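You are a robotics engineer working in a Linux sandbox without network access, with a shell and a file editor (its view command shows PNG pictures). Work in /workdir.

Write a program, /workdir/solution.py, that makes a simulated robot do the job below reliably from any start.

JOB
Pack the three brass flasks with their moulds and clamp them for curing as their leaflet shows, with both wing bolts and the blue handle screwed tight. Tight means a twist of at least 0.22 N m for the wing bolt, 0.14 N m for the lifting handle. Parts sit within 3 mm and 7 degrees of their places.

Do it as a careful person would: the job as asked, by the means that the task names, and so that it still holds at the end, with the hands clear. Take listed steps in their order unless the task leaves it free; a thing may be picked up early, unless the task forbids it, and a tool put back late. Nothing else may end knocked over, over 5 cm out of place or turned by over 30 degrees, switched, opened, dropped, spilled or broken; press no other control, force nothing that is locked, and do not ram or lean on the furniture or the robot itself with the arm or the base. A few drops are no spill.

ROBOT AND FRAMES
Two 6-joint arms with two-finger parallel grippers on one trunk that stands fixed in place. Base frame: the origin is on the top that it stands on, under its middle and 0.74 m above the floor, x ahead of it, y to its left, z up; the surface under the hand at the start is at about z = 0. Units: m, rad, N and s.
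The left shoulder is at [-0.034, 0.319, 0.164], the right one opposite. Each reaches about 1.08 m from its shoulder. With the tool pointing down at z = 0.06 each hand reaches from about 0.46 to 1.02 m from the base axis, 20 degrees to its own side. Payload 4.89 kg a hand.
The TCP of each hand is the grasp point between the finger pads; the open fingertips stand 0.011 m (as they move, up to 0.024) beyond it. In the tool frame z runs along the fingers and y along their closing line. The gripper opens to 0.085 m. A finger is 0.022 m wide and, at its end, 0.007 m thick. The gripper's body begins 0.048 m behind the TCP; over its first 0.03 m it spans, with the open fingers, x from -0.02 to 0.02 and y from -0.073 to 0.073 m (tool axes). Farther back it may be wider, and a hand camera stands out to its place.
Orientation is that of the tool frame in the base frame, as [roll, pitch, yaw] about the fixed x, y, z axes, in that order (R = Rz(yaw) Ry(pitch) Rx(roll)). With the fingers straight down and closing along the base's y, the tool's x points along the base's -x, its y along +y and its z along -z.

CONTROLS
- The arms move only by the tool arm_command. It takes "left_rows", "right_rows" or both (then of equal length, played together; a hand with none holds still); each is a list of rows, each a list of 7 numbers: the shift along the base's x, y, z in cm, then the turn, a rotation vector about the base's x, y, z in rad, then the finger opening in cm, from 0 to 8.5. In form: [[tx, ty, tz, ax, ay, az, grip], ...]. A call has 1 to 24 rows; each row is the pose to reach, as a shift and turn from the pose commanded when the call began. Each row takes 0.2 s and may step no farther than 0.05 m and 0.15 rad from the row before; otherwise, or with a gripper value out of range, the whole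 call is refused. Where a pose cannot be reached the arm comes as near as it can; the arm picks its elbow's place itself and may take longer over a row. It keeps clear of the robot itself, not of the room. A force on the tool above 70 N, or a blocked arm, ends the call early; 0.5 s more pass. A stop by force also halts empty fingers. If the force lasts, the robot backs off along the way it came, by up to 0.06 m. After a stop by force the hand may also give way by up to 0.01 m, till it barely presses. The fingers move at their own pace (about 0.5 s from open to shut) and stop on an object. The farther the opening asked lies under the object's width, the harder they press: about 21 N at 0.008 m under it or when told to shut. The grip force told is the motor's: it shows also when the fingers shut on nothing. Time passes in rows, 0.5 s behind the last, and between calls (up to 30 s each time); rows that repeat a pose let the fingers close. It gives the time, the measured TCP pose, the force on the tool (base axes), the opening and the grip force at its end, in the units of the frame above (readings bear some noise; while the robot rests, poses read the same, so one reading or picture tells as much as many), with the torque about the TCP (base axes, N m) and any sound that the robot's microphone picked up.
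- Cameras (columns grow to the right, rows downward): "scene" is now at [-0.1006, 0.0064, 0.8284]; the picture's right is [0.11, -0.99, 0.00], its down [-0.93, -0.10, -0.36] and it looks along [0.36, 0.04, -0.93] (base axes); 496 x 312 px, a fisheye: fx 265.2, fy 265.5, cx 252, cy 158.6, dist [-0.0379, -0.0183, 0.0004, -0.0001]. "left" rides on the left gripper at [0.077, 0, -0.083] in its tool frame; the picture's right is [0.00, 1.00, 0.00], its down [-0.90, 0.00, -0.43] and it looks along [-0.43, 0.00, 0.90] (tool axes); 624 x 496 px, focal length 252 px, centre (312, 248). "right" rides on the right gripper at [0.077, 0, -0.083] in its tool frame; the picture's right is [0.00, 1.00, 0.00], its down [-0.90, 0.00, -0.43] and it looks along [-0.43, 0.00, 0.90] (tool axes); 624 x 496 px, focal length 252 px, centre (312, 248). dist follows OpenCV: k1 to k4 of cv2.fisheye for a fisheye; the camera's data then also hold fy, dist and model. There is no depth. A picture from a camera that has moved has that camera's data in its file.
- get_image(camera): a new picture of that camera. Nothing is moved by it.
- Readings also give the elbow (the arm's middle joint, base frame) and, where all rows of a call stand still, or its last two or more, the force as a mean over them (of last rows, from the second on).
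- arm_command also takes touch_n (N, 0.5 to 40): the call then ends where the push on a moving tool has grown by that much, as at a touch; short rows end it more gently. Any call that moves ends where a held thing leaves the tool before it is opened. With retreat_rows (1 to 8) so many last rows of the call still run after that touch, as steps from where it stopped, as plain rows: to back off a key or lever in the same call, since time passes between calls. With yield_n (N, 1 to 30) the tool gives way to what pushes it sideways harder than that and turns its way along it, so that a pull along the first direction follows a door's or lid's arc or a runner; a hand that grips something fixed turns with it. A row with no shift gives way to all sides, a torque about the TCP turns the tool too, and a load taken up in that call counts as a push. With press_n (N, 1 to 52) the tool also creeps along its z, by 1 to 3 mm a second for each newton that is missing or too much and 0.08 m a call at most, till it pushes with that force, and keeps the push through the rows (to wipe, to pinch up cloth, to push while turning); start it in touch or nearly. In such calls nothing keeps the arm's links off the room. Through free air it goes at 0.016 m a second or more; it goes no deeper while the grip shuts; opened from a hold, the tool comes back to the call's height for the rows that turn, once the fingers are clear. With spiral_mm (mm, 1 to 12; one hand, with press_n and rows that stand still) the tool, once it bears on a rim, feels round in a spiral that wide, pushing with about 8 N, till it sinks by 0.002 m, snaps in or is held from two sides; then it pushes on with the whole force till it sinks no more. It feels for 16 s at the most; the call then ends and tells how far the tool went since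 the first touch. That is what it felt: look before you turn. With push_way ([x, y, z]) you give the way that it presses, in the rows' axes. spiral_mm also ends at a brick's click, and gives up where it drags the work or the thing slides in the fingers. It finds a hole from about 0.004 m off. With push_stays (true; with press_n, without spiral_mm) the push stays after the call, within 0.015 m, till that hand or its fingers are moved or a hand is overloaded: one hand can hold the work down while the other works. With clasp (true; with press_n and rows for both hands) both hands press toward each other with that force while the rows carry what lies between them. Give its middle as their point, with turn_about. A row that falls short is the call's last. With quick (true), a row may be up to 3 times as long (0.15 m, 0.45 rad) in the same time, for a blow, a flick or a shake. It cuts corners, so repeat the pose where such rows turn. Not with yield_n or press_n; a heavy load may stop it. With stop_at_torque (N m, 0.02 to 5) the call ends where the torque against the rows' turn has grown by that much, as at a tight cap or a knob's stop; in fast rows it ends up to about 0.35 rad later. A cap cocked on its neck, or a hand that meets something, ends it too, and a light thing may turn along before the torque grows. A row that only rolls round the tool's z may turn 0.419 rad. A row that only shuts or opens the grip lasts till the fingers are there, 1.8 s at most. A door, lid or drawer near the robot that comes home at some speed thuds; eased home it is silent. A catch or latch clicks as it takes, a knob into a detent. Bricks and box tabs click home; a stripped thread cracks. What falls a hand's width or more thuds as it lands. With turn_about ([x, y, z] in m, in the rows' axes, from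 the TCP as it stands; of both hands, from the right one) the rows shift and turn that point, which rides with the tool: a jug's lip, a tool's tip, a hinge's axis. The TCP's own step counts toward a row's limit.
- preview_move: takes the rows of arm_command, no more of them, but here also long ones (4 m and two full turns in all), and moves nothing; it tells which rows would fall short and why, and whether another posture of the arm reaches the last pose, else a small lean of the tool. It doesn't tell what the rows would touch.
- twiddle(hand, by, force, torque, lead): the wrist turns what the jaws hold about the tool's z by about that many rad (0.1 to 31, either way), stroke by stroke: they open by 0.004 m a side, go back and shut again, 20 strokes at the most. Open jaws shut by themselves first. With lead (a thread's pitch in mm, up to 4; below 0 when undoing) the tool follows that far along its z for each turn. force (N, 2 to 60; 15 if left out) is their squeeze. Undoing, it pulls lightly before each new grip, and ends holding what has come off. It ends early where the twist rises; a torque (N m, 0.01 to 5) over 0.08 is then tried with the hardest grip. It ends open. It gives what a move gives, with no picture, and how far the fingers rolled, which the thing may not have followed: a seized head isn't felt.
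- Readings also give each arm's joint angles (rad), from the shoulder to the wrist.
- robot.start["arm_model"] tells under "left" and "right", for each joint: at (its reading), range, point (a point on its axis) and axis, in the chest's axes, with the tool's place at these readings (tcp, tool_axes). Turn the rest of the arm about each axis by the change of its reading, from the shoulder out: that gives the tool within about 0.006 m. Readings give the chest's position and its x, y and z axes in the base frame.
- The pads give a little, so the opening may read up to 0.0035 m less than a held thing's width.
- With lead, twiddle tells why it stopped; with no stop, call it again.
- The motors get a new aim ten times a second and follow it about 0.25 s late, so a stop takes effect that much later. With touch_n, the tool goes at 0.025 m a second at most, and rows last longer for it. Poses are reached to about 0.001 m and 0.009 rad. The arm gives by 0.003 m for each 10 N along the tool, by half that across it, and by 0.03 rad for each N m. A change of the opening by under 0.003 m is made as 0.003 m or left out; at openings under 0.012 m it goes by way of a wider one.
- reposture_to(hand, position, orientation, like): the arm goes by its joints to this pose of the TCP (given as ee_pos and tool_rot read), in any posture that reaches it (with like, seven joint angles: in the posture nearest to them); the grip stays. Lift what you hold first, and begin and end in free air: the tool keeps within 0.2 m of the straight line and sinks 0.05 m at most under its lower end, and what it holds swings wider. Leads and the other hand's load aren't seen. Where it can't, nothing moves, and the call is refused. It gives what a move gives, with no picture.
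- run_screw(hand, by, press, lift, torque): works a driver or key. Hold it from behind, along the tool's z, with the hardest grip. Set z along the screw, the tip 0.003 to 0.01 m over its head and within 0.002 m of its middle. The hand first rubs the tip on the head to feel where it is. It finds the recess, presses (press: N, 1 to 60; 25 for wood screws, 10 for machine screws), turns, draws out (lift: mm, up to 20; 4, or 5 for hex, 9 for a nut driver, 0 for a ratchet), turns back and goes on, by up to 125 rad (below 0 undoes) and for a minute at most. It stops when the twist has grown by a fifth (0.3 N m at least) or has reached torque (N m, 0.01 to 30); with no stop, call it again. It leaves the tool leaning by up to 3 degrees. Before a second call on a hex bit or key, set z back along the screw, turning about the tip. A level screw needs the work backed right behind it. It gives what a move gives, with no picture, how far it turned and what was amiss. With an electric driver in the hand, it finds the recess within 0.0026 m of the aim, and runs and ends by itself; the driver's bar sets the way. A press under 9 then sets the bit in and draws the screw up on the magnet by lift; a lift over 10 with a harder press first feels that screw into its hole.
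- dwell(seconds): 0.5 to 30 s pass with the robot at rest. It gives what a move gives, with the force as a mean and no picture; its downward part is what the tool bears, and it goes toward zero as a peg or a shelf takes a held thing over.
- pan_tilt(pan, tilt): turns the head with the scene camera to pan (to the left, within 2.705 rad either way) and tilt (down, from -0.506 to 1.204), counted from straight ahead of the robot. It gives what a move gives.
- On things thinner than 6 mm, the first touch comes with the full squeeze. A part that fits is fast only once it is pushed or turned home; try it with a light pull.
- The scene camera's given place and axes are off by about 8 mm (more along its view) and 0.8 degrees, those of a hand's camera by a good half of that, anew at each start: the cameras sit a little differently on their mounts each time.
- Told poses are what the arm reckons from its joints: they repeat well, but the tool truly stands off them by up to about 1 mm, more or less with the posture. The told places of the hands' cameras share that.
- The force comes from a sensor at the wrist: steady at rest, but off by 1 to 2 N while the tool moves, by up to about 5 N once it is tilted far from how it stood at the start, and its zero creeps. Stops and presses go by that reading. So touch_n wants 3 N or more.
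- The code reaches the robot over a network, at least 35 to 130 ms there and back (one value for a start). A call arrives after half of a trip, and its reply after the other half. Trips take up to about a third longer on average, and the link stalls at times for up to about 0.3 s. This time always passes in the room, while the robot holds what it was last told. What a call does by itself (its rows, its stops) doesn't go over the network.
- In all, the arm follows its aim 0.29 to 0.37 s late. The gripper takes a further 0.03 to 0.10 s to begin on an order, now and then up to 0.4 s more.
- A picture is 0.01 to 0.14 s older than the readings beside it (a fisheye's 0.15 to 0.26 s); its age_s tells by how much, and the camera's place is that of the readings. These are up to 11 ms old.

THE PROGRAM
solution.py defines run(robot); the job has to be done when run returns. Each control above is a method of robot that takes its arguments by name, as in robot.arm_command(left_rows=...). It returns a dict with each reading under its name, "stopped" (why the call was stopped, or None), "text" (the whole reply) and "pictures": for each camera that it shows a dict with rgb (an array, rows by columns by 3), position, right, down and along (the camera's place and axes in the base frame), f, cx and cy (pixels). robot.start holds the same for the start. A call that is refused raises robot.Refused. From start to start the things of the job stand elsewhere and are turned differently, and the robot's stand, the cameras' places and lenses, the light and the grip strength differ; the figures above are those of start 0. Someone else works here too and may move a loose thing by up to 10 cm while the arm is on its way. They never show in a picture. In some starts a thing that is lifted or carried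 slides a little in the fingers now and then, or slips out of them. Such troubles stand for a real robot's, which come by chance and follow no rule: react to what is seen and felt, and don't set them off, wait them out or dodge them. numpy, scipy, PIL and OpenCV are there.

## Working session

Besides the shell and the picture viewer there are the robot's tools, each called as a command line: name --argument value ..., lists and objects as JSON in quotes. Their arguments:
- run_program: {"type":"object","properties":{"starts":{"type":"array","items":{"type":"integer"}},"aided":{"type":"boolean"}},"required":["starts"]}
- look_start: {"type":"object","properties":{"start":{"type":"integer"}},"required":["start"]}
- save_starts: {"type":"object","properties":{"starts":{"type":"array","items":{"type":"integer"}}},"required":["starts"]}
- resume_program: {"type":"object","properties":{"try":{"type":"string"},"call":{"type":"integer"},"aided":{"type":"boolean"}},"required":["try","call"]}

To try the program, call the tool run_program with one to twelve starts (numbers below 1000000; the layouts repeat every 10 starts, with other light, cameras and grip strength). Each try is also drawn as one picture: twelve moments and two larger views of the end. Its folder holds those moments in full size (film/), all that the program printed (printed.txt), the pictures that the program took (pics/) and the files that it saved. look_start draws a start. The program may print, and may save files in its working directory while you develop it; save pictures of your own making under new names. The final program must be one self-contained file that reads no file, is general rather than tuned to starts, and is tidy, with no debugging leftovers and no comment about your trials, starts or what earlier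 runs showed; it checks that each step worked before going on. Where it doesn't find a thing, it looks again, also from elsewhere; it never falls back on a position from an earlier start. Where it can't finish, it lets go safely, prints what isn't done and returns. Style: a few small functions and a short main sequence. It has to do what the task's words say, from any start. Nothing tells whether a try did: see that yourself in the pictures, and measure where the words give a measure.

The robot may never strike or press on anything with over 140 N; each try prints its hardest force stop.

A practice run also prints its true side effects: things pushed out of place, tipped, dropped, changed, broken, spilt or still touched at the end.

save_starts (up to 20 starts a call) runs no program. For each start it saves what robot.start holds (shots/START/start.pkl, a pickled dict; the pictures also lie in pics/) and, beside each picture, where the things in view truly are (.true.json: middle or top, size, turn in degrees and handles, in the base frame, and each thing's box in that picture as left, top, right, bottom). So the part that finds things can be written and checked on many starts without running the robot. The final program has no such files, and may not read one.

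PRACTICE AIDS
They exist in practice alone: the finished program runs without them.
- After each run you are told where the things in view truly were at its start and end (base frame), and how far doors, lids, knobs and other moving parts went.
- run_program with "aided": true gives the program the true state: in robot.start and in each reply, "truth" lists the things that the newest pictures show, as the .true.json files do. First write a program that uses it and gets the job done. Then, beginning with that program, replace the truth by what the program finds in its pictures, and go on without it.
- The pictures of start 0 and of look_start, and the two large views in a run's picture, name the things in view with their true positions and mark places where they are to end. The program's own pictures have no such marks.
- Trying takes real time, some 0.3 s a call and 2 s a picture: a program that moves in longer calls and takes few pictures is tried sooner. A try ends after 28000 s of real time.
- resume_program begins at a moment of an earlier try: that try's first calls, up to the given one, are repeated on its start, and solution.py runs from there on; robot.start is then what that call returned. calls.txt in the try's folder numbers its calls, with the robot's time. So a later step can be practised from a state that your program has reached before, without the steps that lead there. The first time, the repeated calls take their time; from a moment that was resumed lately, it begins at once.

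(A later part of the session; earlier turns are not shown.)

View /workdir/tmp/m_left_a.png

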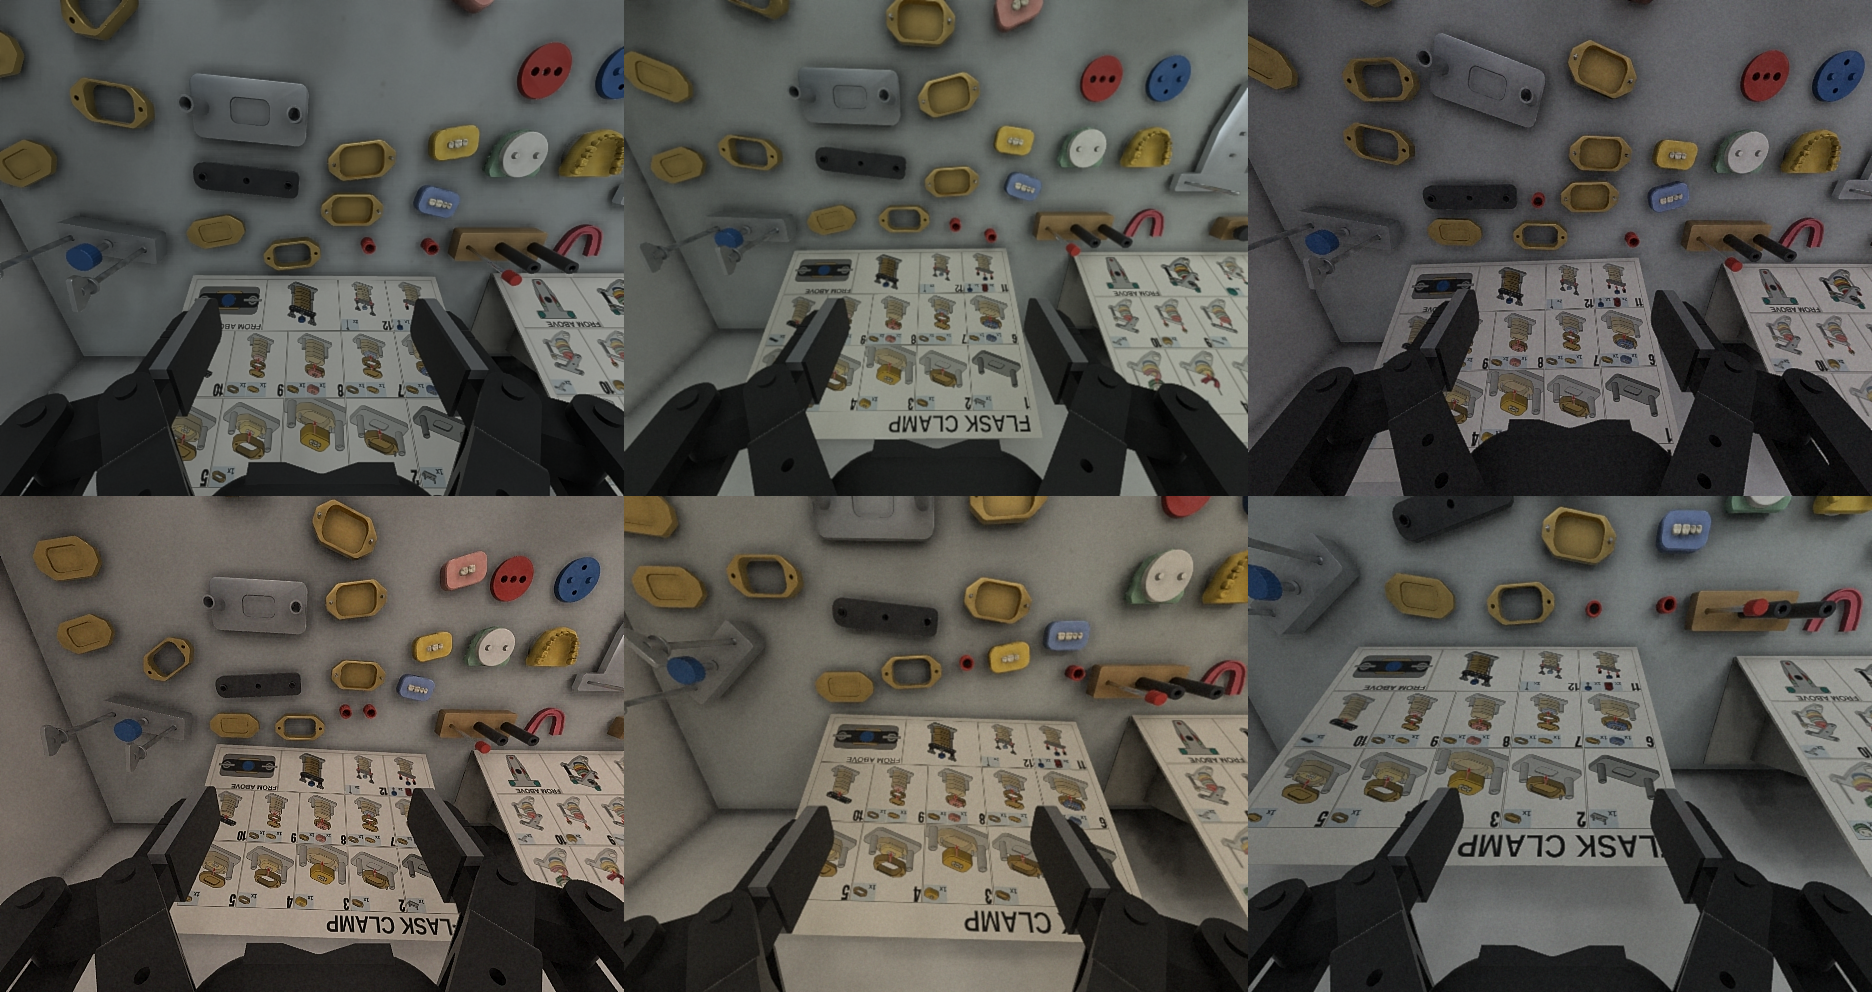

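View /workdir/tmp/m_scene_a.png

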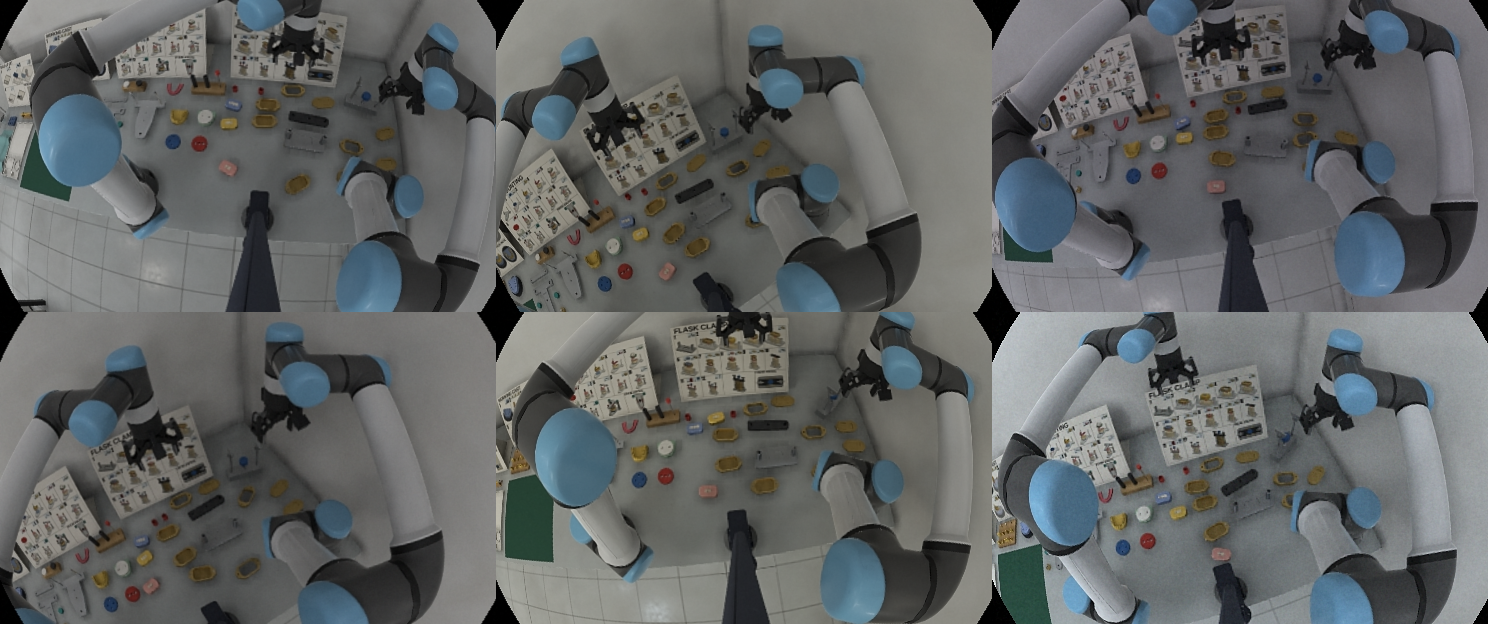

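```bash
cd /workdir; python3 -c "
import pickle,numpy as np
from scipy.spatial.transform import Rotation as Ro
np.set_printoptions(precision=4,suppress=True,linewidth=200)
for s in range(10):
    d=pickle.load(open(f'shots/{s}/start.pkl','rb'))
    for h in ['left','right']:
        p=d['pictures'][h]; R=Ro.from_euler('xyz',d[h+'_tool_rot']).as_matrix(); t=np.array(d[h+'_ee_pos'])
        print(s,h,t,np.array(d[h+'_tool_rot']),'cam',R.T@(p['position']-t),R.T@p['along'],p['f'],p['rgb'].shape,p.get('dist'),d['arm_model'][h]['point'][0],d[h+'_joint angles'])
    p=d['pictures']['scene']; print('  ',p['position'],p['f'],p['rgb'].shape,d['head pan, tilt'],d['chest position'])
"
```

```text
0 left [ 0.3841 -0.061   0.3041] [-3.141  0.002 -3.141] cam [ 0.0774 -0.0002 -0.0819] [-0.4292 -0.0002  0.9032] 252.3 (496, 624, 3) None [0.06, 0.42, 0.0] [0.745, 0.175, 0.0, 1.491, 1.667, 1.573, 0.745]
0 right [ 0.3059 -0.3629  0.2894] [3.142 0.    3.142] cam [ 0.0763 -0.0002 -0.0834] [-0.4297  0.0008  0.9029] 252.3 (496, 624, 3) None [0.06, -0.42, 0.0] [-0.332, -0.707, 0.0, 2.164, 1.459, 1.571, -0.332]
   [-0.1006  0.0064  0.8284] 265.2 (312, 496, 3) [0.106, 1.201] [0.0, -0.0001, 0.164]
1 left [ 0.3886 -0.021   0.3708] [ 3.141  0.    -3.14 ] cam [ 0.0776  0.0005 -0.082 ] [-0.4316 -0.002   0.902 ] 252.3 (496, 624, 3) None [0.06, 0.42, 0.0] [0.684, 0.099, 0.0, 1.405, 1.504, 1.571, 0.686]
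1 right [ 0.2812 -0.3819  0.2836] [-3.142 -0.003  3.14 ] cam [ 0.0764 -0.001  -0.0837] [-0.4308 -0.0009  0.9024] 252.3 (496, 624, 3) None [0.06, -0.42, 0.0] [-0.468, -0.801, 0.0, 2.203, 1.396, 1.573, -0.466]
   [-0.0985 -0.0464  0.8438] 265.2 (312, 496, 3) [-0.646, 0.976] [0.0, 0.0002, 0.1642]
2 left [ 0.3855 -0.0499  0.328 ] [-3.14  -0.001 -3.14 ] cam [ 0.0766  0.0004 -0.0822] [-0.4313  0.0009  0.9022] 252.3 (496, 624, 3) None [0.06, 0.42, 0.0] [0.728, 0.15, 0.0, 1.457, 1.609, 1.569, 0.73]
2 right [ 0.308  -0.3617  0.3302] [-3.141  0.     3.139] cam [ 0.0777 -0.0001 -0.0832] [-0.4304  0.0023  0.9027] 252.3 (496, 624, 3) None [0.06, -0.42, 0.0] [-0.323, -0.682, 0.0, 2.053, 1.37, 1.571, -0.323]
   [-0.1016 -0.0122  0.8285] 265.2 (312, 496, 3) [-0.204, 1.201] [-0.0, -0.0, 0.164]
3 left [ 0.3807 -0.076   0.3783] [ 3.14   0.    -3.142] cam [ 0.0763  0.0001 -0.0822] [-0.4291  0.0002  0.9032] 252.3 (496, 624, 3) None [0.06, 0.42, 0.0] [0.768, 0.202, 0.0, 1.265, 1.468, 1.571, 0.768]
3 right [ 0.2933 -0.3735  0.3711] [3.141 0.002 3.14 ] cam [ 0.0772  0.0001 -0.0833] [-0.4284  0.0004  0.9037] 252.3 (496, 624, 3) None [0.06, -0.42, 0.0] [-0.403, -0.703, 0.0, 1.95, 1.246, 1.569, -0.401]
   [-0.092  -0.0444  0.8487] 265.2 (312, 496, 3) [-0.579, 0.915] [-0.0002, -0.0, 0.1639]
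4 left [ 0.467  -0.0816  0.3436] [ 3.142 -0.002  3.14 ] cam [ 0.0776 -0.0001 -0.0821] [-0.431  -0.0002  0.9023] 252.3 (496, 624, 3) None [0.06, 0.42, 0.0] [0.681, 0.337, 0.0, 1.182, 1.517, 1.571, 0.679]
4 right [ 0.2927 -0.3739  0.296 ] [-3.14  -0.002  3.141] cam [ 0.0767 -0.0004 -0.0833] [-0.4311  0.0003  0.9023] 252.3 (496, 624, 3) None [0.06, -0.42, 0.0] [-0.403, -0.752, 0.0, 2.161, 1.407, 1.573, -0.403]
   [-0.1009 -0.0086  0.8284] 265.2 (312, 496, 3) [-0.145, 1.201] [-0.0, 0.0, 0.1641]
5 left [ 0.5608 -0.0187  0.333 ] [-3.141  0.     3.141] cam [ 0.0765 -0.0009 -0.0822] [-0.4304  0.0004  0.9026] 252.3 (496, 624, 3) None [0.06, 0.42, 0.0] [0.517, 0.387, 0.0, 1.14, 1.527, 1.571, 0.517]
5 right [ 0.2917 -0.3747  0.3026] [-3.14  0.    3.14] cam [ 0.0769  0.0005 -0.0835] [-0.4301  0.0003  0.9028] 252.3 (496, 624, 3) None [0.06, -0.42, 0.0] [-0.408, -0.754, 0.0, 2.143, 1.389, 1.573, -0.407]
   [-0.0898 -0.024   0.8408] 265.2 (312, 496, 3) [-0.33, 1.016] [0.0001, 0.0, 0.164]
6 left [ 0.561  -0.0066  0.319 ] [-3.141  0.    -3.141] cam [ 0.0772 -0.0006 -0.082 ] [-0.4301 -0.0001  0.9028] 252.3 (496, 624, 3) None [0.06, 0.42, 0.0] [0.501, 0.367, 0.0, 1.204, 1.571, 1.571, 0.499]
6 right [ 0.143  -0.661   0.3692] [-3.14  -0.002  3.14 ] cam [ 0.0763  0.0005 -0.0834] [-0.4305 -0.0008  0.9026] 252.3 (496, 624, 3) None [0.06, -0.42, 0.0] [-1.792, -0.658, 0.0, 1.943, 1.288, 1.571, -1.791]
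   [-0.1022 -0.0294  0.8323] 265.2 (312, 496, 3) [-0.471, 1.138] [-0.0001, 0.0001, 0.1641]
7 left [ 0.3837 -0.0603  0.2996] [3.142 0.    3.141] cam [ 0.076   0.0004 -0.082 ] [-0.4304  0.0006  0.9026] 252.3 (496, 624, 3) None [0.06, 0.42, 0.0] [0.744, 0.175, 0.0, 1.503, 1.676, 1.571, 0.744]
7 right [ 0.3218 -0.3491  0.2939] [3.141 0.    3.141] cam [ 0.0778  0.0003 -0.0837] [-0.4303 -0.0005  0.9027] 252.3 (496, 624, 3) None [0.06, -0.42, 0.0] [-0.253, -0.644, 0.0, 2.133, 1.489, 1.571, -0.251]
   [-0.0821 -0.004   0.8345] 265.2 (312, 496, 3) [-0.049, 1.018] [0.0001, -0.0001, 0.164]
8 left [ 0.3875 -0.029   0.3703] [-3.14   0.    -3.142] cam [ 0.0769  0.0003 -0.0822] [-0.4306  0.0021  0.9025] 252.3 (496, 624, 3) None [0.06, 0.42, 0.0] [0.696, 0.113, 0.0, 1.391, 1.506, 1.571, 0.696]
8 right [ 0.309  -0.3605  0.2955] [3.141 0.002 3.142] cam [ 0.077  -0.0006 -0.0836] [-0.4293 -0.      0.9032] 252.3 (496, 624, 3) None [0.06, -0.42, 0.0] [-0.318, -0.693, 0.0, 2.145, 1.452, 1.571, -0.316]
   [-0.0865 -0.0276  0.8454] 265.2 (312, 496, 3) [-0.36, 0.955] [0.0001, -0.0, 0.164]
9 left [ 0.4712 -0.0606  0.2905] [-3.141  0.    -3.142] cam [ 0.0774 -0.0005 -0.0822] [-0.431   0.0019  0.9024] 252.3 (496, 624, 3) None [0.06, 0.42, 0.0] [0.649, 0.305, 0.0, 1.36, 1.665, 1.571, 0.649]
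9 right [ 0.3187 -0.3524  0.2965] [-3.141  0.003  3.139] cam [ 0.0763  0.0001 -0.0833] [-0.4311  0.0028  0.9024] 252.3 (496, 624, 3) None [0.06, -0.42, 0.0] [-0.271, -0.658, 0.0, 2.131, 1.478, 1.569, -0.269]
   [-0.1135 -0.0375  0.8284] 265.2 (312, 496, 3) [-0.679, 1.201] [-0.0001, -0.0001, 0.1639]
```

View /workdir/tmp/m_left_b.png

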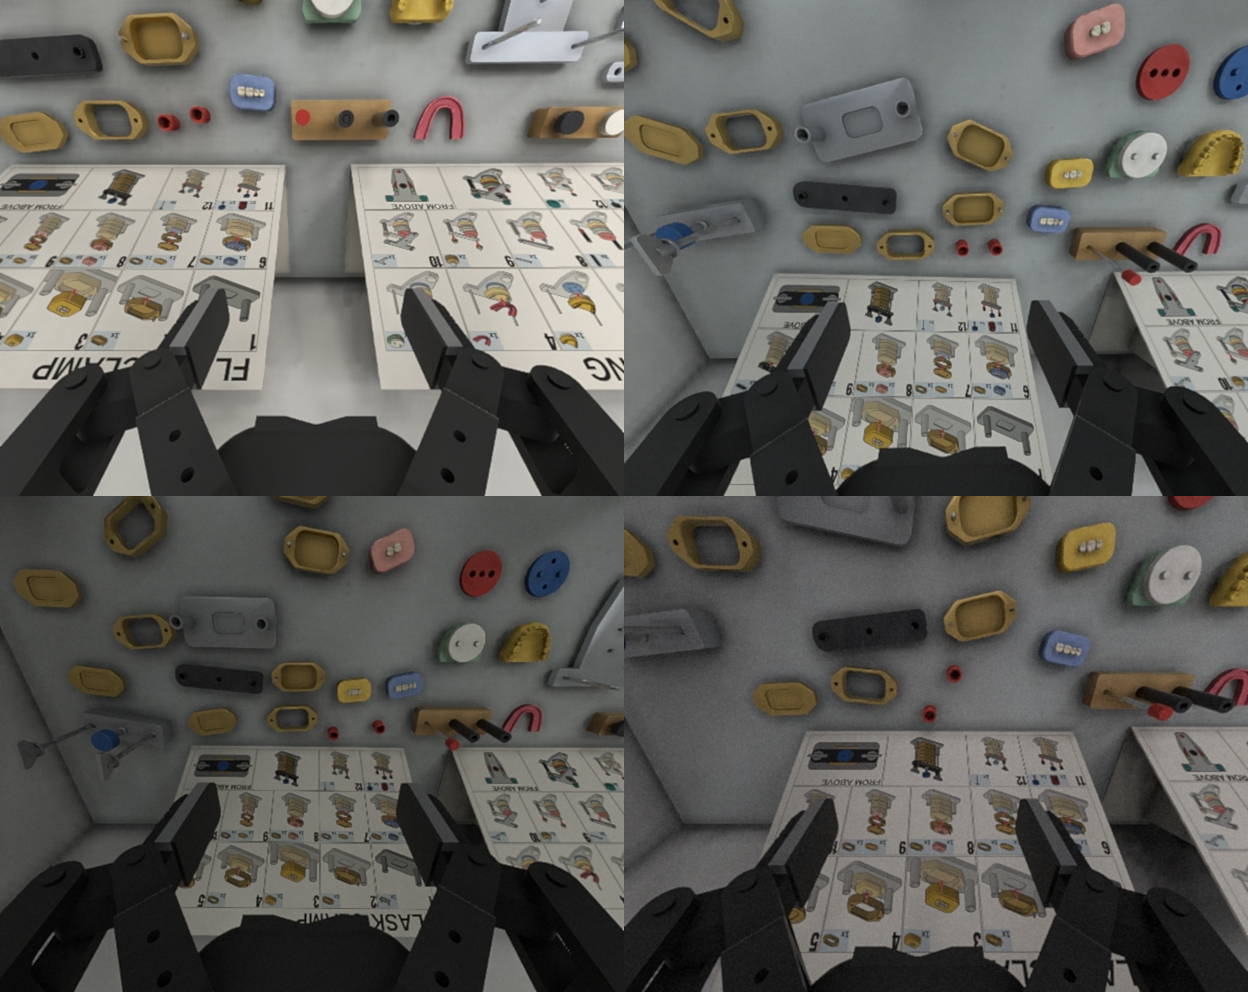

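View /workdir/tmp/m_scene_b.png

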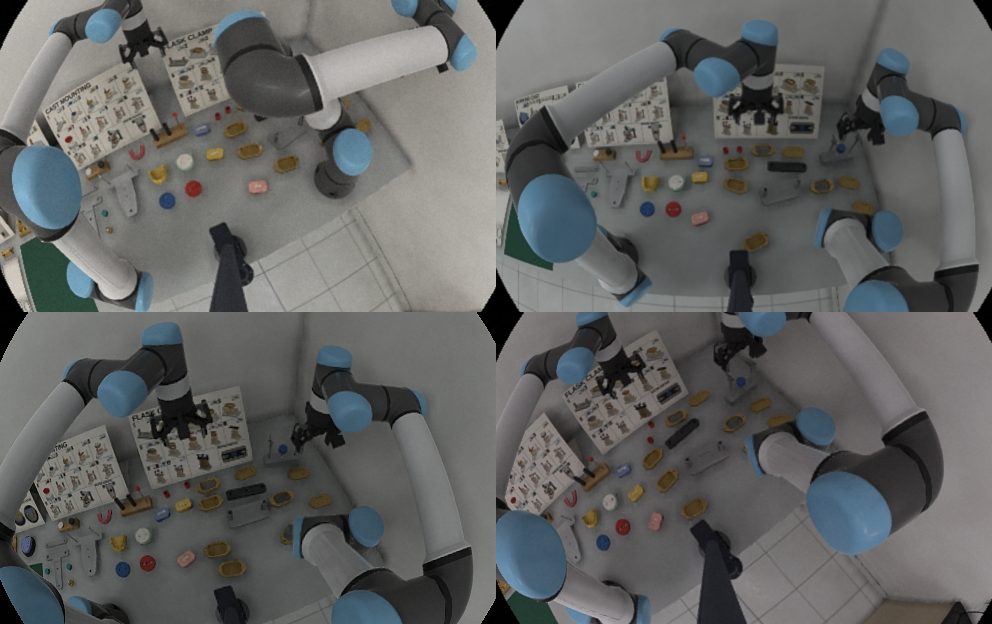

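```bash
cd /workdir; python3 -c "
import pickle,numpy as np
np.set_printoptions(precision=4,suppress=True,linewidth=200)
def ray(p,u,v):
    d=p['along']+p['right']*(u-p['cx'])/p['f']+p['down']*(v-p['cy'])/p['f']; return p['position'],d
def onz(p,u,v,z=0):
    o,d=ray(p,u,v); return o+d*(z-o[2])/d[2]
d=pickle.load(open('shots/1/start.pkl','rb')); p=d['pictures']['left']
a=onz(p,770-624,251); b=onz(p,1006-624,250); print(a,b)
for u,v in [(1042-624,438)]:
    o,r=ray(p,u,v); t=(b[1]-o[1])/r[1]; print(o+t*r)
d=pickle.load(open('shots/0/start.pkl','rb')); p=d['pictures']['left']
print(onz(p,192,277),onz(p,435,277),onz(p,83,356),onz(p,0,215), onz(p,500,356))
d=pickle.load(open('shots/6/start.pkl','rb')); p=d['pictures']['left']
print(onz(p,285,166),onz(p,320,279))
o,r=ray(p,262,389); b=onz(p,285,166); t=(b[1]-o[1])/r[1]; print(o+t*r)
"

```

```text
[ 0.535  -0.3537  0.    ] [0.5318 0.1186 0.    ]
[0.6788 0.1186 0.2615]
[ 0.5484 -0.2767  0.    ] [0.5484 0.1591 0.    ] [ 0.7458 -0.5496  0.    ] [ 0.4323 -0.5593  0.    ] [ 0.7457  0.3388 -0.    ]
[ 0.5364 -0.0485  0.    ] [ 0.739   0.0076 -0.    ]
[ 0.6784 -0.0485  0.2631]
```

```bash
cd /workdir; mkdir -p dev; cat > dev/xlib.py <<'EOF'
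import numpy as np, pickle, time
from scipy.spatial.transform import Rotation as Ro
np.set_printoptions(precision=4,suppress=True,linewidth=200)
def Rz(a): return Ro.from_rotvec([0,0,a]).as_matrix()
def Ry(a): return Ro.from_rotvec([0,a,0]).as_matrix()
def Rx(a): return Ro.from_rotvec([a,0,0]).as_matrix()
DOWN=np.diag([-1.,1,-1])
class X:
    def __init__(s,robot):
        s.r=robot; s.last=robot.start; s.log=[]
        s.g={h:min(0.085,robot.start[h+'_grip_width']) for h in('left','right')}
    def pose(s,h):
        return np.array(s.last[h+'_ee_pos']),Ro.from_euler('xyz',s.last[h+'_tool_rot']).as_matrix()
    def keep(s,tag,r):
        s.log.append((tag,r)); 
    def save(s): pickle.dump(s.log,open('log.pkl','wb'))
    def rows(s,h,p,R,g=None,step=0.04,turn=0.12):
        p0,R0=s.pose(h)
        if p is None: p=p0
        if R is None: R=R0
        if g is not None: s.g[h]=g
        d=np.array(p)-p0; w=Ro.from_matrix(R@R0.T).as_rotvec()
        n=int(max(1,np.ceil(np.linalg.norm(d)/step),np.ceil(np.linalg.norm(w)/turn)))
        return [list(map(float,[*(d*100*k/n),*(w*k/n),s.g[h]*100])) for k in range(1,n+1)]
    def move(s,h,p=None,R=None,g=None,step=0.04,turn=0.12,hold=0,say=True,**kw):
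        if p is None: p=s.pose(h)[0]
        if R is None: R=s.pose(h)[1]
        for i in range(6):
            rows=s.rows(h,p,R,g,step,turn)
            rows+= [rows[-1]]*hold
            t=time.time()
            s.last=r=s.r.arm_command(**{h+'_rows':rows[:24]},**kw)
            if r['stopped'] or len(rows)<=24: break
        if say: s.say(h,p)
        return r
    def say(s,h,p=None):
        r=s.last
        print('%.1f'%r['clock'],h,np.array(r[h+'_ee_pos']),'err',None if p is None else (np.array(r[h+'_ee_pos'])-p)*1000,'rot',r[h+'_tool_rot'],'F',r[h+'_force'],'T',r[h+'_ft_torque'],'w',r[h+'_grip_width'],r[h+'_grasp_force'],'q',r[h+'_joint angles'],'stop',r['stopped'],list(r.get('pictures',{})))
    def pic(s,h,tag=''):
        r=s.r.get_image(camera=h); s.keep(tag,dict(r,last={k:v for k,v in s.last.items() if k!='pictures'})); return r['pictures'][h]
EOF
cat > dev/e1.py <<'EOF'
def run(robot):
    x=X(robot)
    import os
    print(os.getcwd(), os.listdir('.'), [a for a in dir(robot) if not a.startswith('_')])
    R=Ry(-np.radians(45))@DOWN
    n=np.array([-0.88,0,0.47]); up=np.array([0.47,0,0.88])
    first=True
    for s_,ys in[(0.25,[0.08,-0.06,-0.19]),(0.17,[-0.19,-0.06,0.08]),(0.09,[0.08,-0.06,-0.19])]:
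        for y in ys:
            cam=np.array([0.548,y,0])+up*(s_+0.02)+n*0.155
            p=cam-R@np.array([0.077,0,-0.083])
            r=x.move('left',p,R)
            if first: print(r['text']); print(r.keys()); first=False
            x.pic('left')
    print(x.log[-1][1].keys(), x.log[-1][1]['text'])
    x.move('left',[0.38,-0.06,0.3],DOWN)
    x.save()
EOF
cat dev/xlib.py dev/e1.py > solution.py; python3 -c "
exec(open('dev/xlib.py').read())
R=Ry(-np.radians(45))@DOWN
n=np.array([-0.88,0,0.47]); up=np.array([0.47,0,0.88])
print(R)
for s_ in [0.25,0.09]:
  cam=np.array([0.548,0,0])+up*(s_+0.02)+n*0.155
  p=cam-R@np.array([0.077,0,-0.083]); print(cam,p,(p-[0.548,0,0])@n)
"
```

```text
[[-0.7071  0.      0.7071]
 [ 0.      1.      0.    ]
 [-0.7071  0.     -0.7071]]
[0.5385 0.     0.3105] [0.6516 0.     0.3062] 0.05271682408598797
[0.4633 0.     0.1696] [0.5764 0.     0.1654] 0.052716824085988004
```

run_program --starts '[0]' --aided true

```text
start 0: the program ran to its end; ended at 18 s after 19 calls; force stops 0; side effects: none; picture: runs/003_start0/film.png
truly, at the start (base frame, m): flask clamp base middle [0.289, -0.143, 0.031], turned -95.0 degrees; lower flask half middle [0.129, -0.122, 0.015], turned -56.0 degrees; bridge mould middle [0.326, 0.129, 0.013], turned -81.0 degrees; upper flask half middle [0.178, -0.299, 0.009], turned -56.0 degrees; flask lid middle [0.228, -0.459, 0.006], turned -81.0 degrees; lower flask half middle [0.349, 0.005, 0.015], turned -83.0 degrees; bridge mould middle [0.407, 0.123, 0.013], turned -104.0 degrees; upper flask half middle [0.281, -0.317, 0.009], turned -99.0 degrees; flask lid middle [0.355, -0.468, 0.006], turned -68.0 degrees; lower flask half middle [0.419, -0.003, 0.015], turned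 -90.0 degrees; bridge mould middle [0.163, 0.111, 0.013], turned -114.0 degrees; upper flask half middle [0.495, -0.095, 0.009], turned -83.0 degrees; flask lid middle [0.457, -0.214, 0.006], turned -79.0 degrees; pressure plate middle [0.376, -0.156, 0.01], turned -96.0 degrees; clamp spring middle [0.478, 0.027, 0.013], turned -68.0 degrees; clamp spring middle [0.479, 0.126, 0.013], turned -75.0 degrees
truly, at the end (base frame, m): flask clamp base middle [0.289, -0.143, 0.031], turned -95.0 degrees; lower flask half middle [0.129, -0.122, 0.015], turned -56.0 degrees; bridge mould middle [0.326, 0.129, 0.013], turned -81.0 degrees; upper flask half middle [0.178, -0.299, 0.009], turned -56.0 degrees; flask lid middle [0.228, -0.459, 0.006], turned -81.0 degrees; lower flask half middle [0.349, 0.005, 0.015], turned -83.0 degrees; bridge mould middle [0.407, 0.123, 0.013], turned -104.0 degrees; upper flask half middle [0.281, -0.317, 0.009], turned -99.0 degrees; flask lid middle [0.355, -0.468, 0.006], turned -68.0 degrees; lower flask half middle [0.419, -0.003, 0.015], turned -90.0 degrees; bridge mould middle [0.163, 0.111, 0.013], turned -114.0 degrees; upper flask half middle [0.495, -0.095, 0.009], turned -83.0 degrees; flask lid middle [0.457, -0.214, 0.006], turned -79.0 degrees; pressure plate middle [0.376, -0.156, 0.01], turned -96.0 degrees; clamp spring middle [0.478, 0.027, 0.013], turned -68.0 degrees; clamp spring middle [0.479, 0.126, 0.013], turned -75.0 degrees
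0.0001, 0.164]
chest axes: [[1.0, 0.0, 0.0], [0.0, 1.0, 0.0], [0.0, 0.0, 1.0]]
head pan, tilt: [0.106, 1.201]
dict_keys(['stopped', 'text', 'clock', 'left_ee_pos', 'left_tool_rot', 'left_force', 'left_ft_torque', 'left_grip_width', 'left_grasp_force', 'left_joint angles', 'left_elbow', 'right_ee_pos', 'right_tool_rot', 'right_force', 'right_ft_torque', 'right_grip_width', 'right_grasp_force', 'right_joint angles', 'right_elbow', "left joints allow a turn about the tool's z of", 'chest position', 'chest axes', 'head pan, tilt', 'truth', 'pictures'])
4.1 left [ 0.652  -0.0604  0.3056] err [ 0.3629 -0.4    -0.6074] rot [3.138, 0.785, 3.135] F [-1.3, -0.9, -1.5] T [0.13, -0.34, 0.07] w 0.0852 0.1 q [0.639, 0.433, 0.0, 1.491, 2.601, 2.005, 0.478] stop None []
5.8 left [ 0.6513 -0.1901  0.3068] err [-0.3371 -0.1     0.5926] rot [-3.14, 0.782, -3.14] F [-1.0, -0.5, -1.9] T [0.1, -0.34, 0.02] w 0.0852 0.0 q [0.785, 0.665, 0.0, 1.103, 2.382, 2.091, 0.616] stop None []
7.2 left [ 0.6141 -0.1898  0.2355] err [ 0.0629  0.2    -0.3074] rot [-3.136, 0.792, 3.141] F [-0.9, -0.6, -1.6] T [0.11, -0.32, 0.05] w 0.0852 0.0 q [0.824, 0.663, 0.0, 1.3, 2.571, 2.117, 0.648] stop None []
8.8 left [ 0.6144 -0.0602  0.2355] err [ 0.3629 -0.2    -0.3074] rot [3.138, 0.784, 3.141] F [-0.8, -0.4, -2.0] T [0.09, -0.35, 0.01] w 0.0852 0.0 q [0.679, 0.449, 0.0, 1.66, 2.768, 2.033, 0.52] stop None []
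10.5 left [0.614  0.0804 0.2361] err [-0.0371  0.4     0.2926] rot [-3.142, 0.787, -3.142] F [-1.3, -0.9, -1.9] T [0.14, -0.38, 0.07] w 0.0852 0.1 q [0.461, 0.251, 0.0, 1.963, 2.946, 1.89, 0.337] stop None []
11.9 left [0.5764 0.0797 0.1657] err [-0.0371 -0.3     0.2926] rot [3.14, 0.787, -3.142] F [-1.2, -0.9, -1.7] T [0.14, -0.36, 0.07] w 0.0852 0.1 q [0.499, 0.321, 0.0, 2.107, 3.15, 1.918, 0.368] stop None []
13.6 left [ 0.5759 -0.0601  0.1651] err [-0.5371 -0.1    -0.3074] rot [3.138, 0.786, 3.141] F [-1.6, -0.5, -1.5] T [0.07, -0.36, 0.02] w 0.0852 0.0 q [0.721, 0.499, 0.0, 1.798, 2.939, 2.059, 0.557] stop None []
15.2 left [ 0.576  -0.1896  0.1646] err [-0.4371  0.4    -0.8074] rot [-3.14, 0.782, 3.142] F [-1.6, -0.4, -1.4] T [0.08, -0.35, 0.01] w 0.0852 0.1 q [0.862, 0.693, 0.0, 1.44, 2.709, 2.133, 0.691] stop None []
dict_keys(['stopped', 'text', 'taken', 'truth', 'pictures', 'last']) taken
17.5 left [ 0.3804 -0.0598  0.3007] err [0.4 0.2 0.7] rot [-3.136, 0.005, -3.141] F [-0.1, -0.2, 0.2] T [0.04, 0.0, 0.0] w 0.0852 0.0 q [0.747, 0.164, 0.0, 1.511, 1.682, 1.571, 0.747] stop None []
```

```bash
cd /workdir; ls -R runs/003_start0 | head -60; head -c 2500 runs/003_start0/printed.txt; cat runs/003_start0/calls.txt | head -5 | cut -c1-300
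```

```text
runs/003_start0:
calls.txt
film
film.png
log.pkl
pics
printed.txt
solution.py

runs/003_start0/film:
00_0s.png
01_0s.png
02_6s.png
03_6s.png
04_6s.png
05_12s.png
06_12s.png
07_17s.png
08_17s.png
09_17s.png
10_18s.png
11_18s.png

runs/003_start0/pics:
000_left.json
000_left.png
000_right.json
000_right.png
000_scene.json
000_scene.png
002_left.json
002_left.png
004_left.json
004_left.png
007_left.json
007_left.png
009_left.json
009_left.png
011_left.json
011_left.png
013_left.json
013_left.png
016_left.json
016_left.png
018_left.json
018_left.png
020_left.json
020_left.png
/workdir/runs/003_start0 ['.link', 'solution.py', 'printed.txt', 'pics'] ['Refused', 'start']
2.3 left [0.651  0.0803 0.3063] err [-0.6371  0.3     0.0926] rot [3.14, 0.785, -3.14] F [-1.2, -0.5, -1.8] T [0.07, -0.37, 0.05] w 0.0852 0.1 q [0.431, 0.227, 0.0, 1.787, 2.752, 1.873, 0.316] stop None []
clock: 2.3
left_ee_pos: [0.651, 0.0803, 0.3063]
left_tool_rot: [3.14, 0.785, -3.14]
left_force: [-1.2, -0.5, -1.8]
left_ft_torque: [0.07, -0.37, 0.05]
left_grip_width: 0.0852
left_grasp_force: 0.1
left_joint angles: [0.431, 0.227, 0.0, 1.787, 2.752, 1.873, 0.316]
left_elbow: [0.1442, 0.3741, 0.578]
right_ee_pos: [0.3059, -0.3629, 0.2894]
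right_tool_rot: [3.142, 0.0, 3.142]
right_force: [-0.1, 0.2, 0.3]
right_ft_torque: [-0.03, -0.01, 0.01]
right_grip_width: 0.0852
right_grasp_force: 0.0
right_joint angles: [-0.332, -0.707, 0.0, 2.164, 1.459, 1.571, -0.332]
right_elbow: [-0.198, -0.323, 0.4872]
left joints allow a turn about the tool's z of: [3.316, -2.618]
chest position: [0.0, -0.0001, 0.164]
chest axes: [[1.0, 0.0, 0.0], [0.0, 1.0, 0.0], [0.0, 0.0, 1.0]]
head pan, tilt: [0.106, 1.201]
dict_keys(['stopped', 'text', 'clock', 'left_ee_pos', 'left_tool_rot', 'left_force', 'left_ft_torque', 'left_grip_width', 'left_grasp_force', 'left_joint angles', 'left_elbow', 'right_ee_pos', 'right_tool_rot', 'right_force', 'right_ft_torque', 'right_grip_width', 'right_grasp_force', 'right_joint angles', 'right_elbow', "left joints allow a turn about the tool's z of", 'chest position', 'chest axes', 'head pan, tilt', 'truth', 'pictures'])
4.1 left [ 0.652  -0.0604  0.3056] err [ 0.3629 -0.4    -0.6074] rot [3.138, 0.785, 3.135] F [-1.3, -0.9, -1.5] T [0.13, -0.34, 0.07] w 0.0852 0.1 q [0.639, 0.433, 0.0, 1.491, 2.601, 2.005, 0.478] stop None []
5.8 left [ 0.6513 -0.1901  0.3068] err [-0.3371 -0.1     0.5926] rot [-3.14, 0.782, -3.14] F [-1.0, -0.5, -1.9] T [0.1, -0.34, 0.02] w 0.0852 0.0 q [0.785, 0.665, 0.0, 1.103, 2.382, 2.091, 0.616] stop None []
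7.2 left [ 0.6141 -0.1898  0.2355] err [ 0.0629  0.2    -0.3074] rot [-3.136, 0.792, 3.141] F [-0.9, -0.6, -1.6] T [0.11, -0.32, 0.05] w 0.0852 0.0 q [0.824, 0.663, 0.0, 1.3, 2.571, 2.117, 0.648] stop None []
8.8 left [ 0.6144 -0.0602  0.2355] err [ 0.3629 -0.2    -0.3074] rot [3.138, 0.784, 3.141] F [-0.8, -0.4, -2.0] T [0.09, -0.35, 0.01] w 0.0852 0.0 q [0.679, 0.449, 0.0, 1.66, 2.768, 2.033, 0.52] stop None []
10.5 left [0.614  0.0804 0.2361] err [-0.0371  0.4     0.2926] rot [-3.142, 0.787, -3.142] F [-1.3, -0.9, -1.9] T [0.14, 1 2.3 s arm_command
2 2.4 s get_image
3 4.1 s arm_command
4 4.2 s get_image
5 5.8 s arm_command
```

```bash
cd /workdir; python3 -c "
import cv2,glob,numpy as np
fs=sorted(glob.glob('runs/003_start0/pics/*_left.png'))[1:]
ims=[cv2.imread(f)[::-1,::-1] for f in fs]
ims=[np.clip(i.astype(float)*1.7,0,255).astype(np.uint8) for i in ims]
cv2.imwrite('tmp/a.png',np.vstack([np.hstack(ims[0:3]),np.hstack(ims[3:6][::-1]),np.hstack(ims[6:9])]))
"
```

```text
(no output)
```

View /workdir/tmp/a.png

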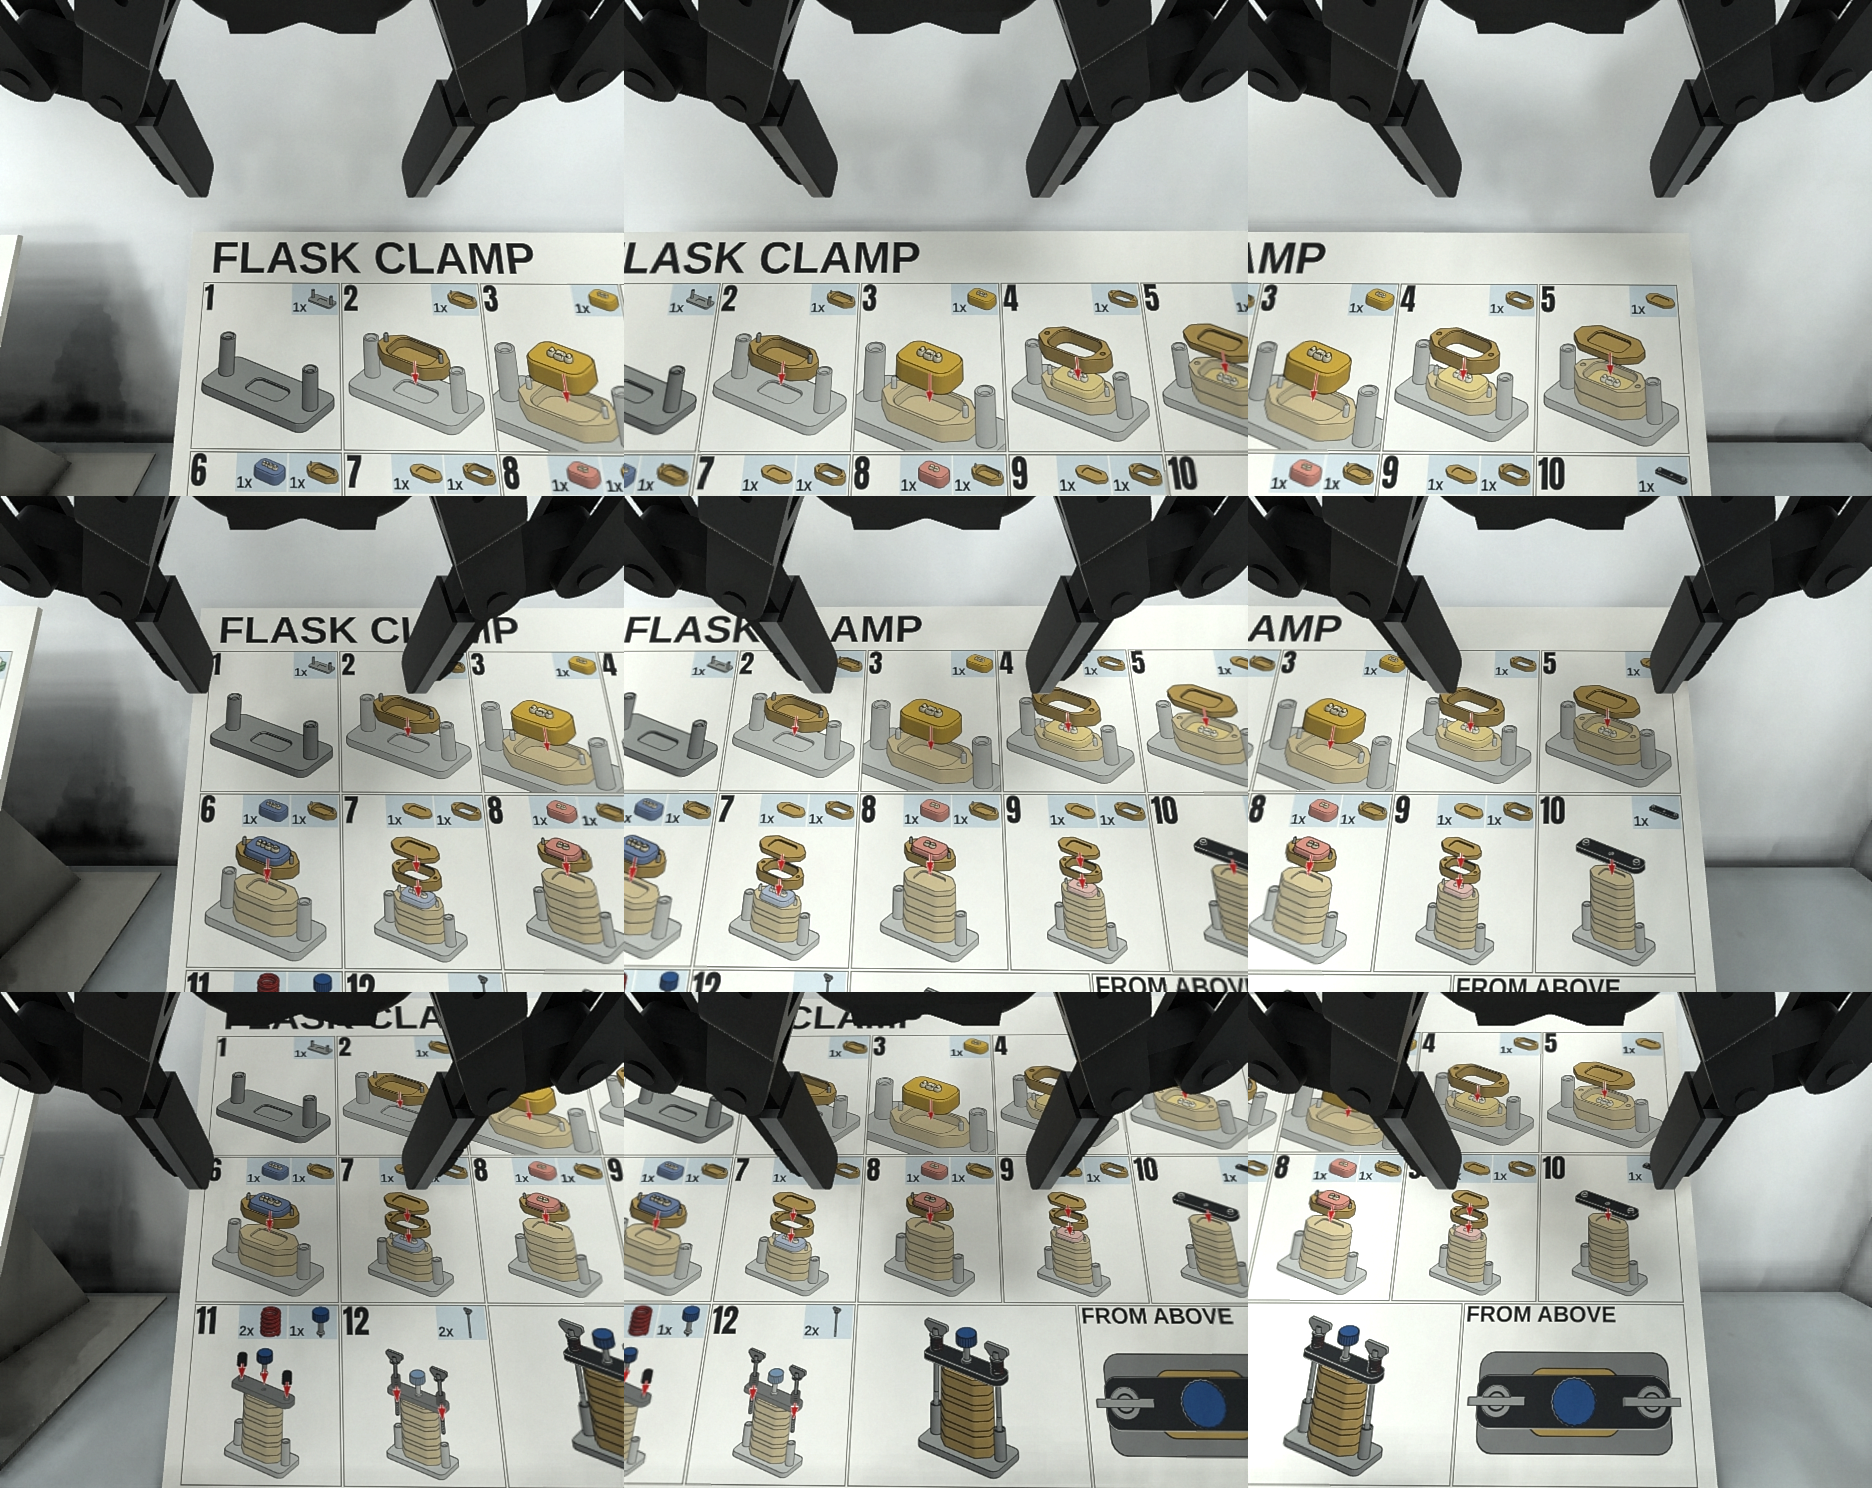

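```bash
cd /workdir; python3 -c "
import cv2,glob,numpy as np
a=cv2.imread('tmp/a.png')
def c(x0,y0,x1,y1,k): return cv2.resize(a[y0:y1,x0:x1],None,fx=k,fy=k,interpolation=cv2.INTER_CUBIC)
cv2.imwrite('tmp/b.png',np.vstack([np.hstack([c(190,1303,490,1483,3),c(880,1303,1180,1483,3)]),np.hstack([c(190,790,490,970,3),c(1390,790,1690,970,3)]),np.hstack([c(700,275,1000,455,3),c(1390,275,1690,455,3)])]))
"
```

```text
(no output)
```

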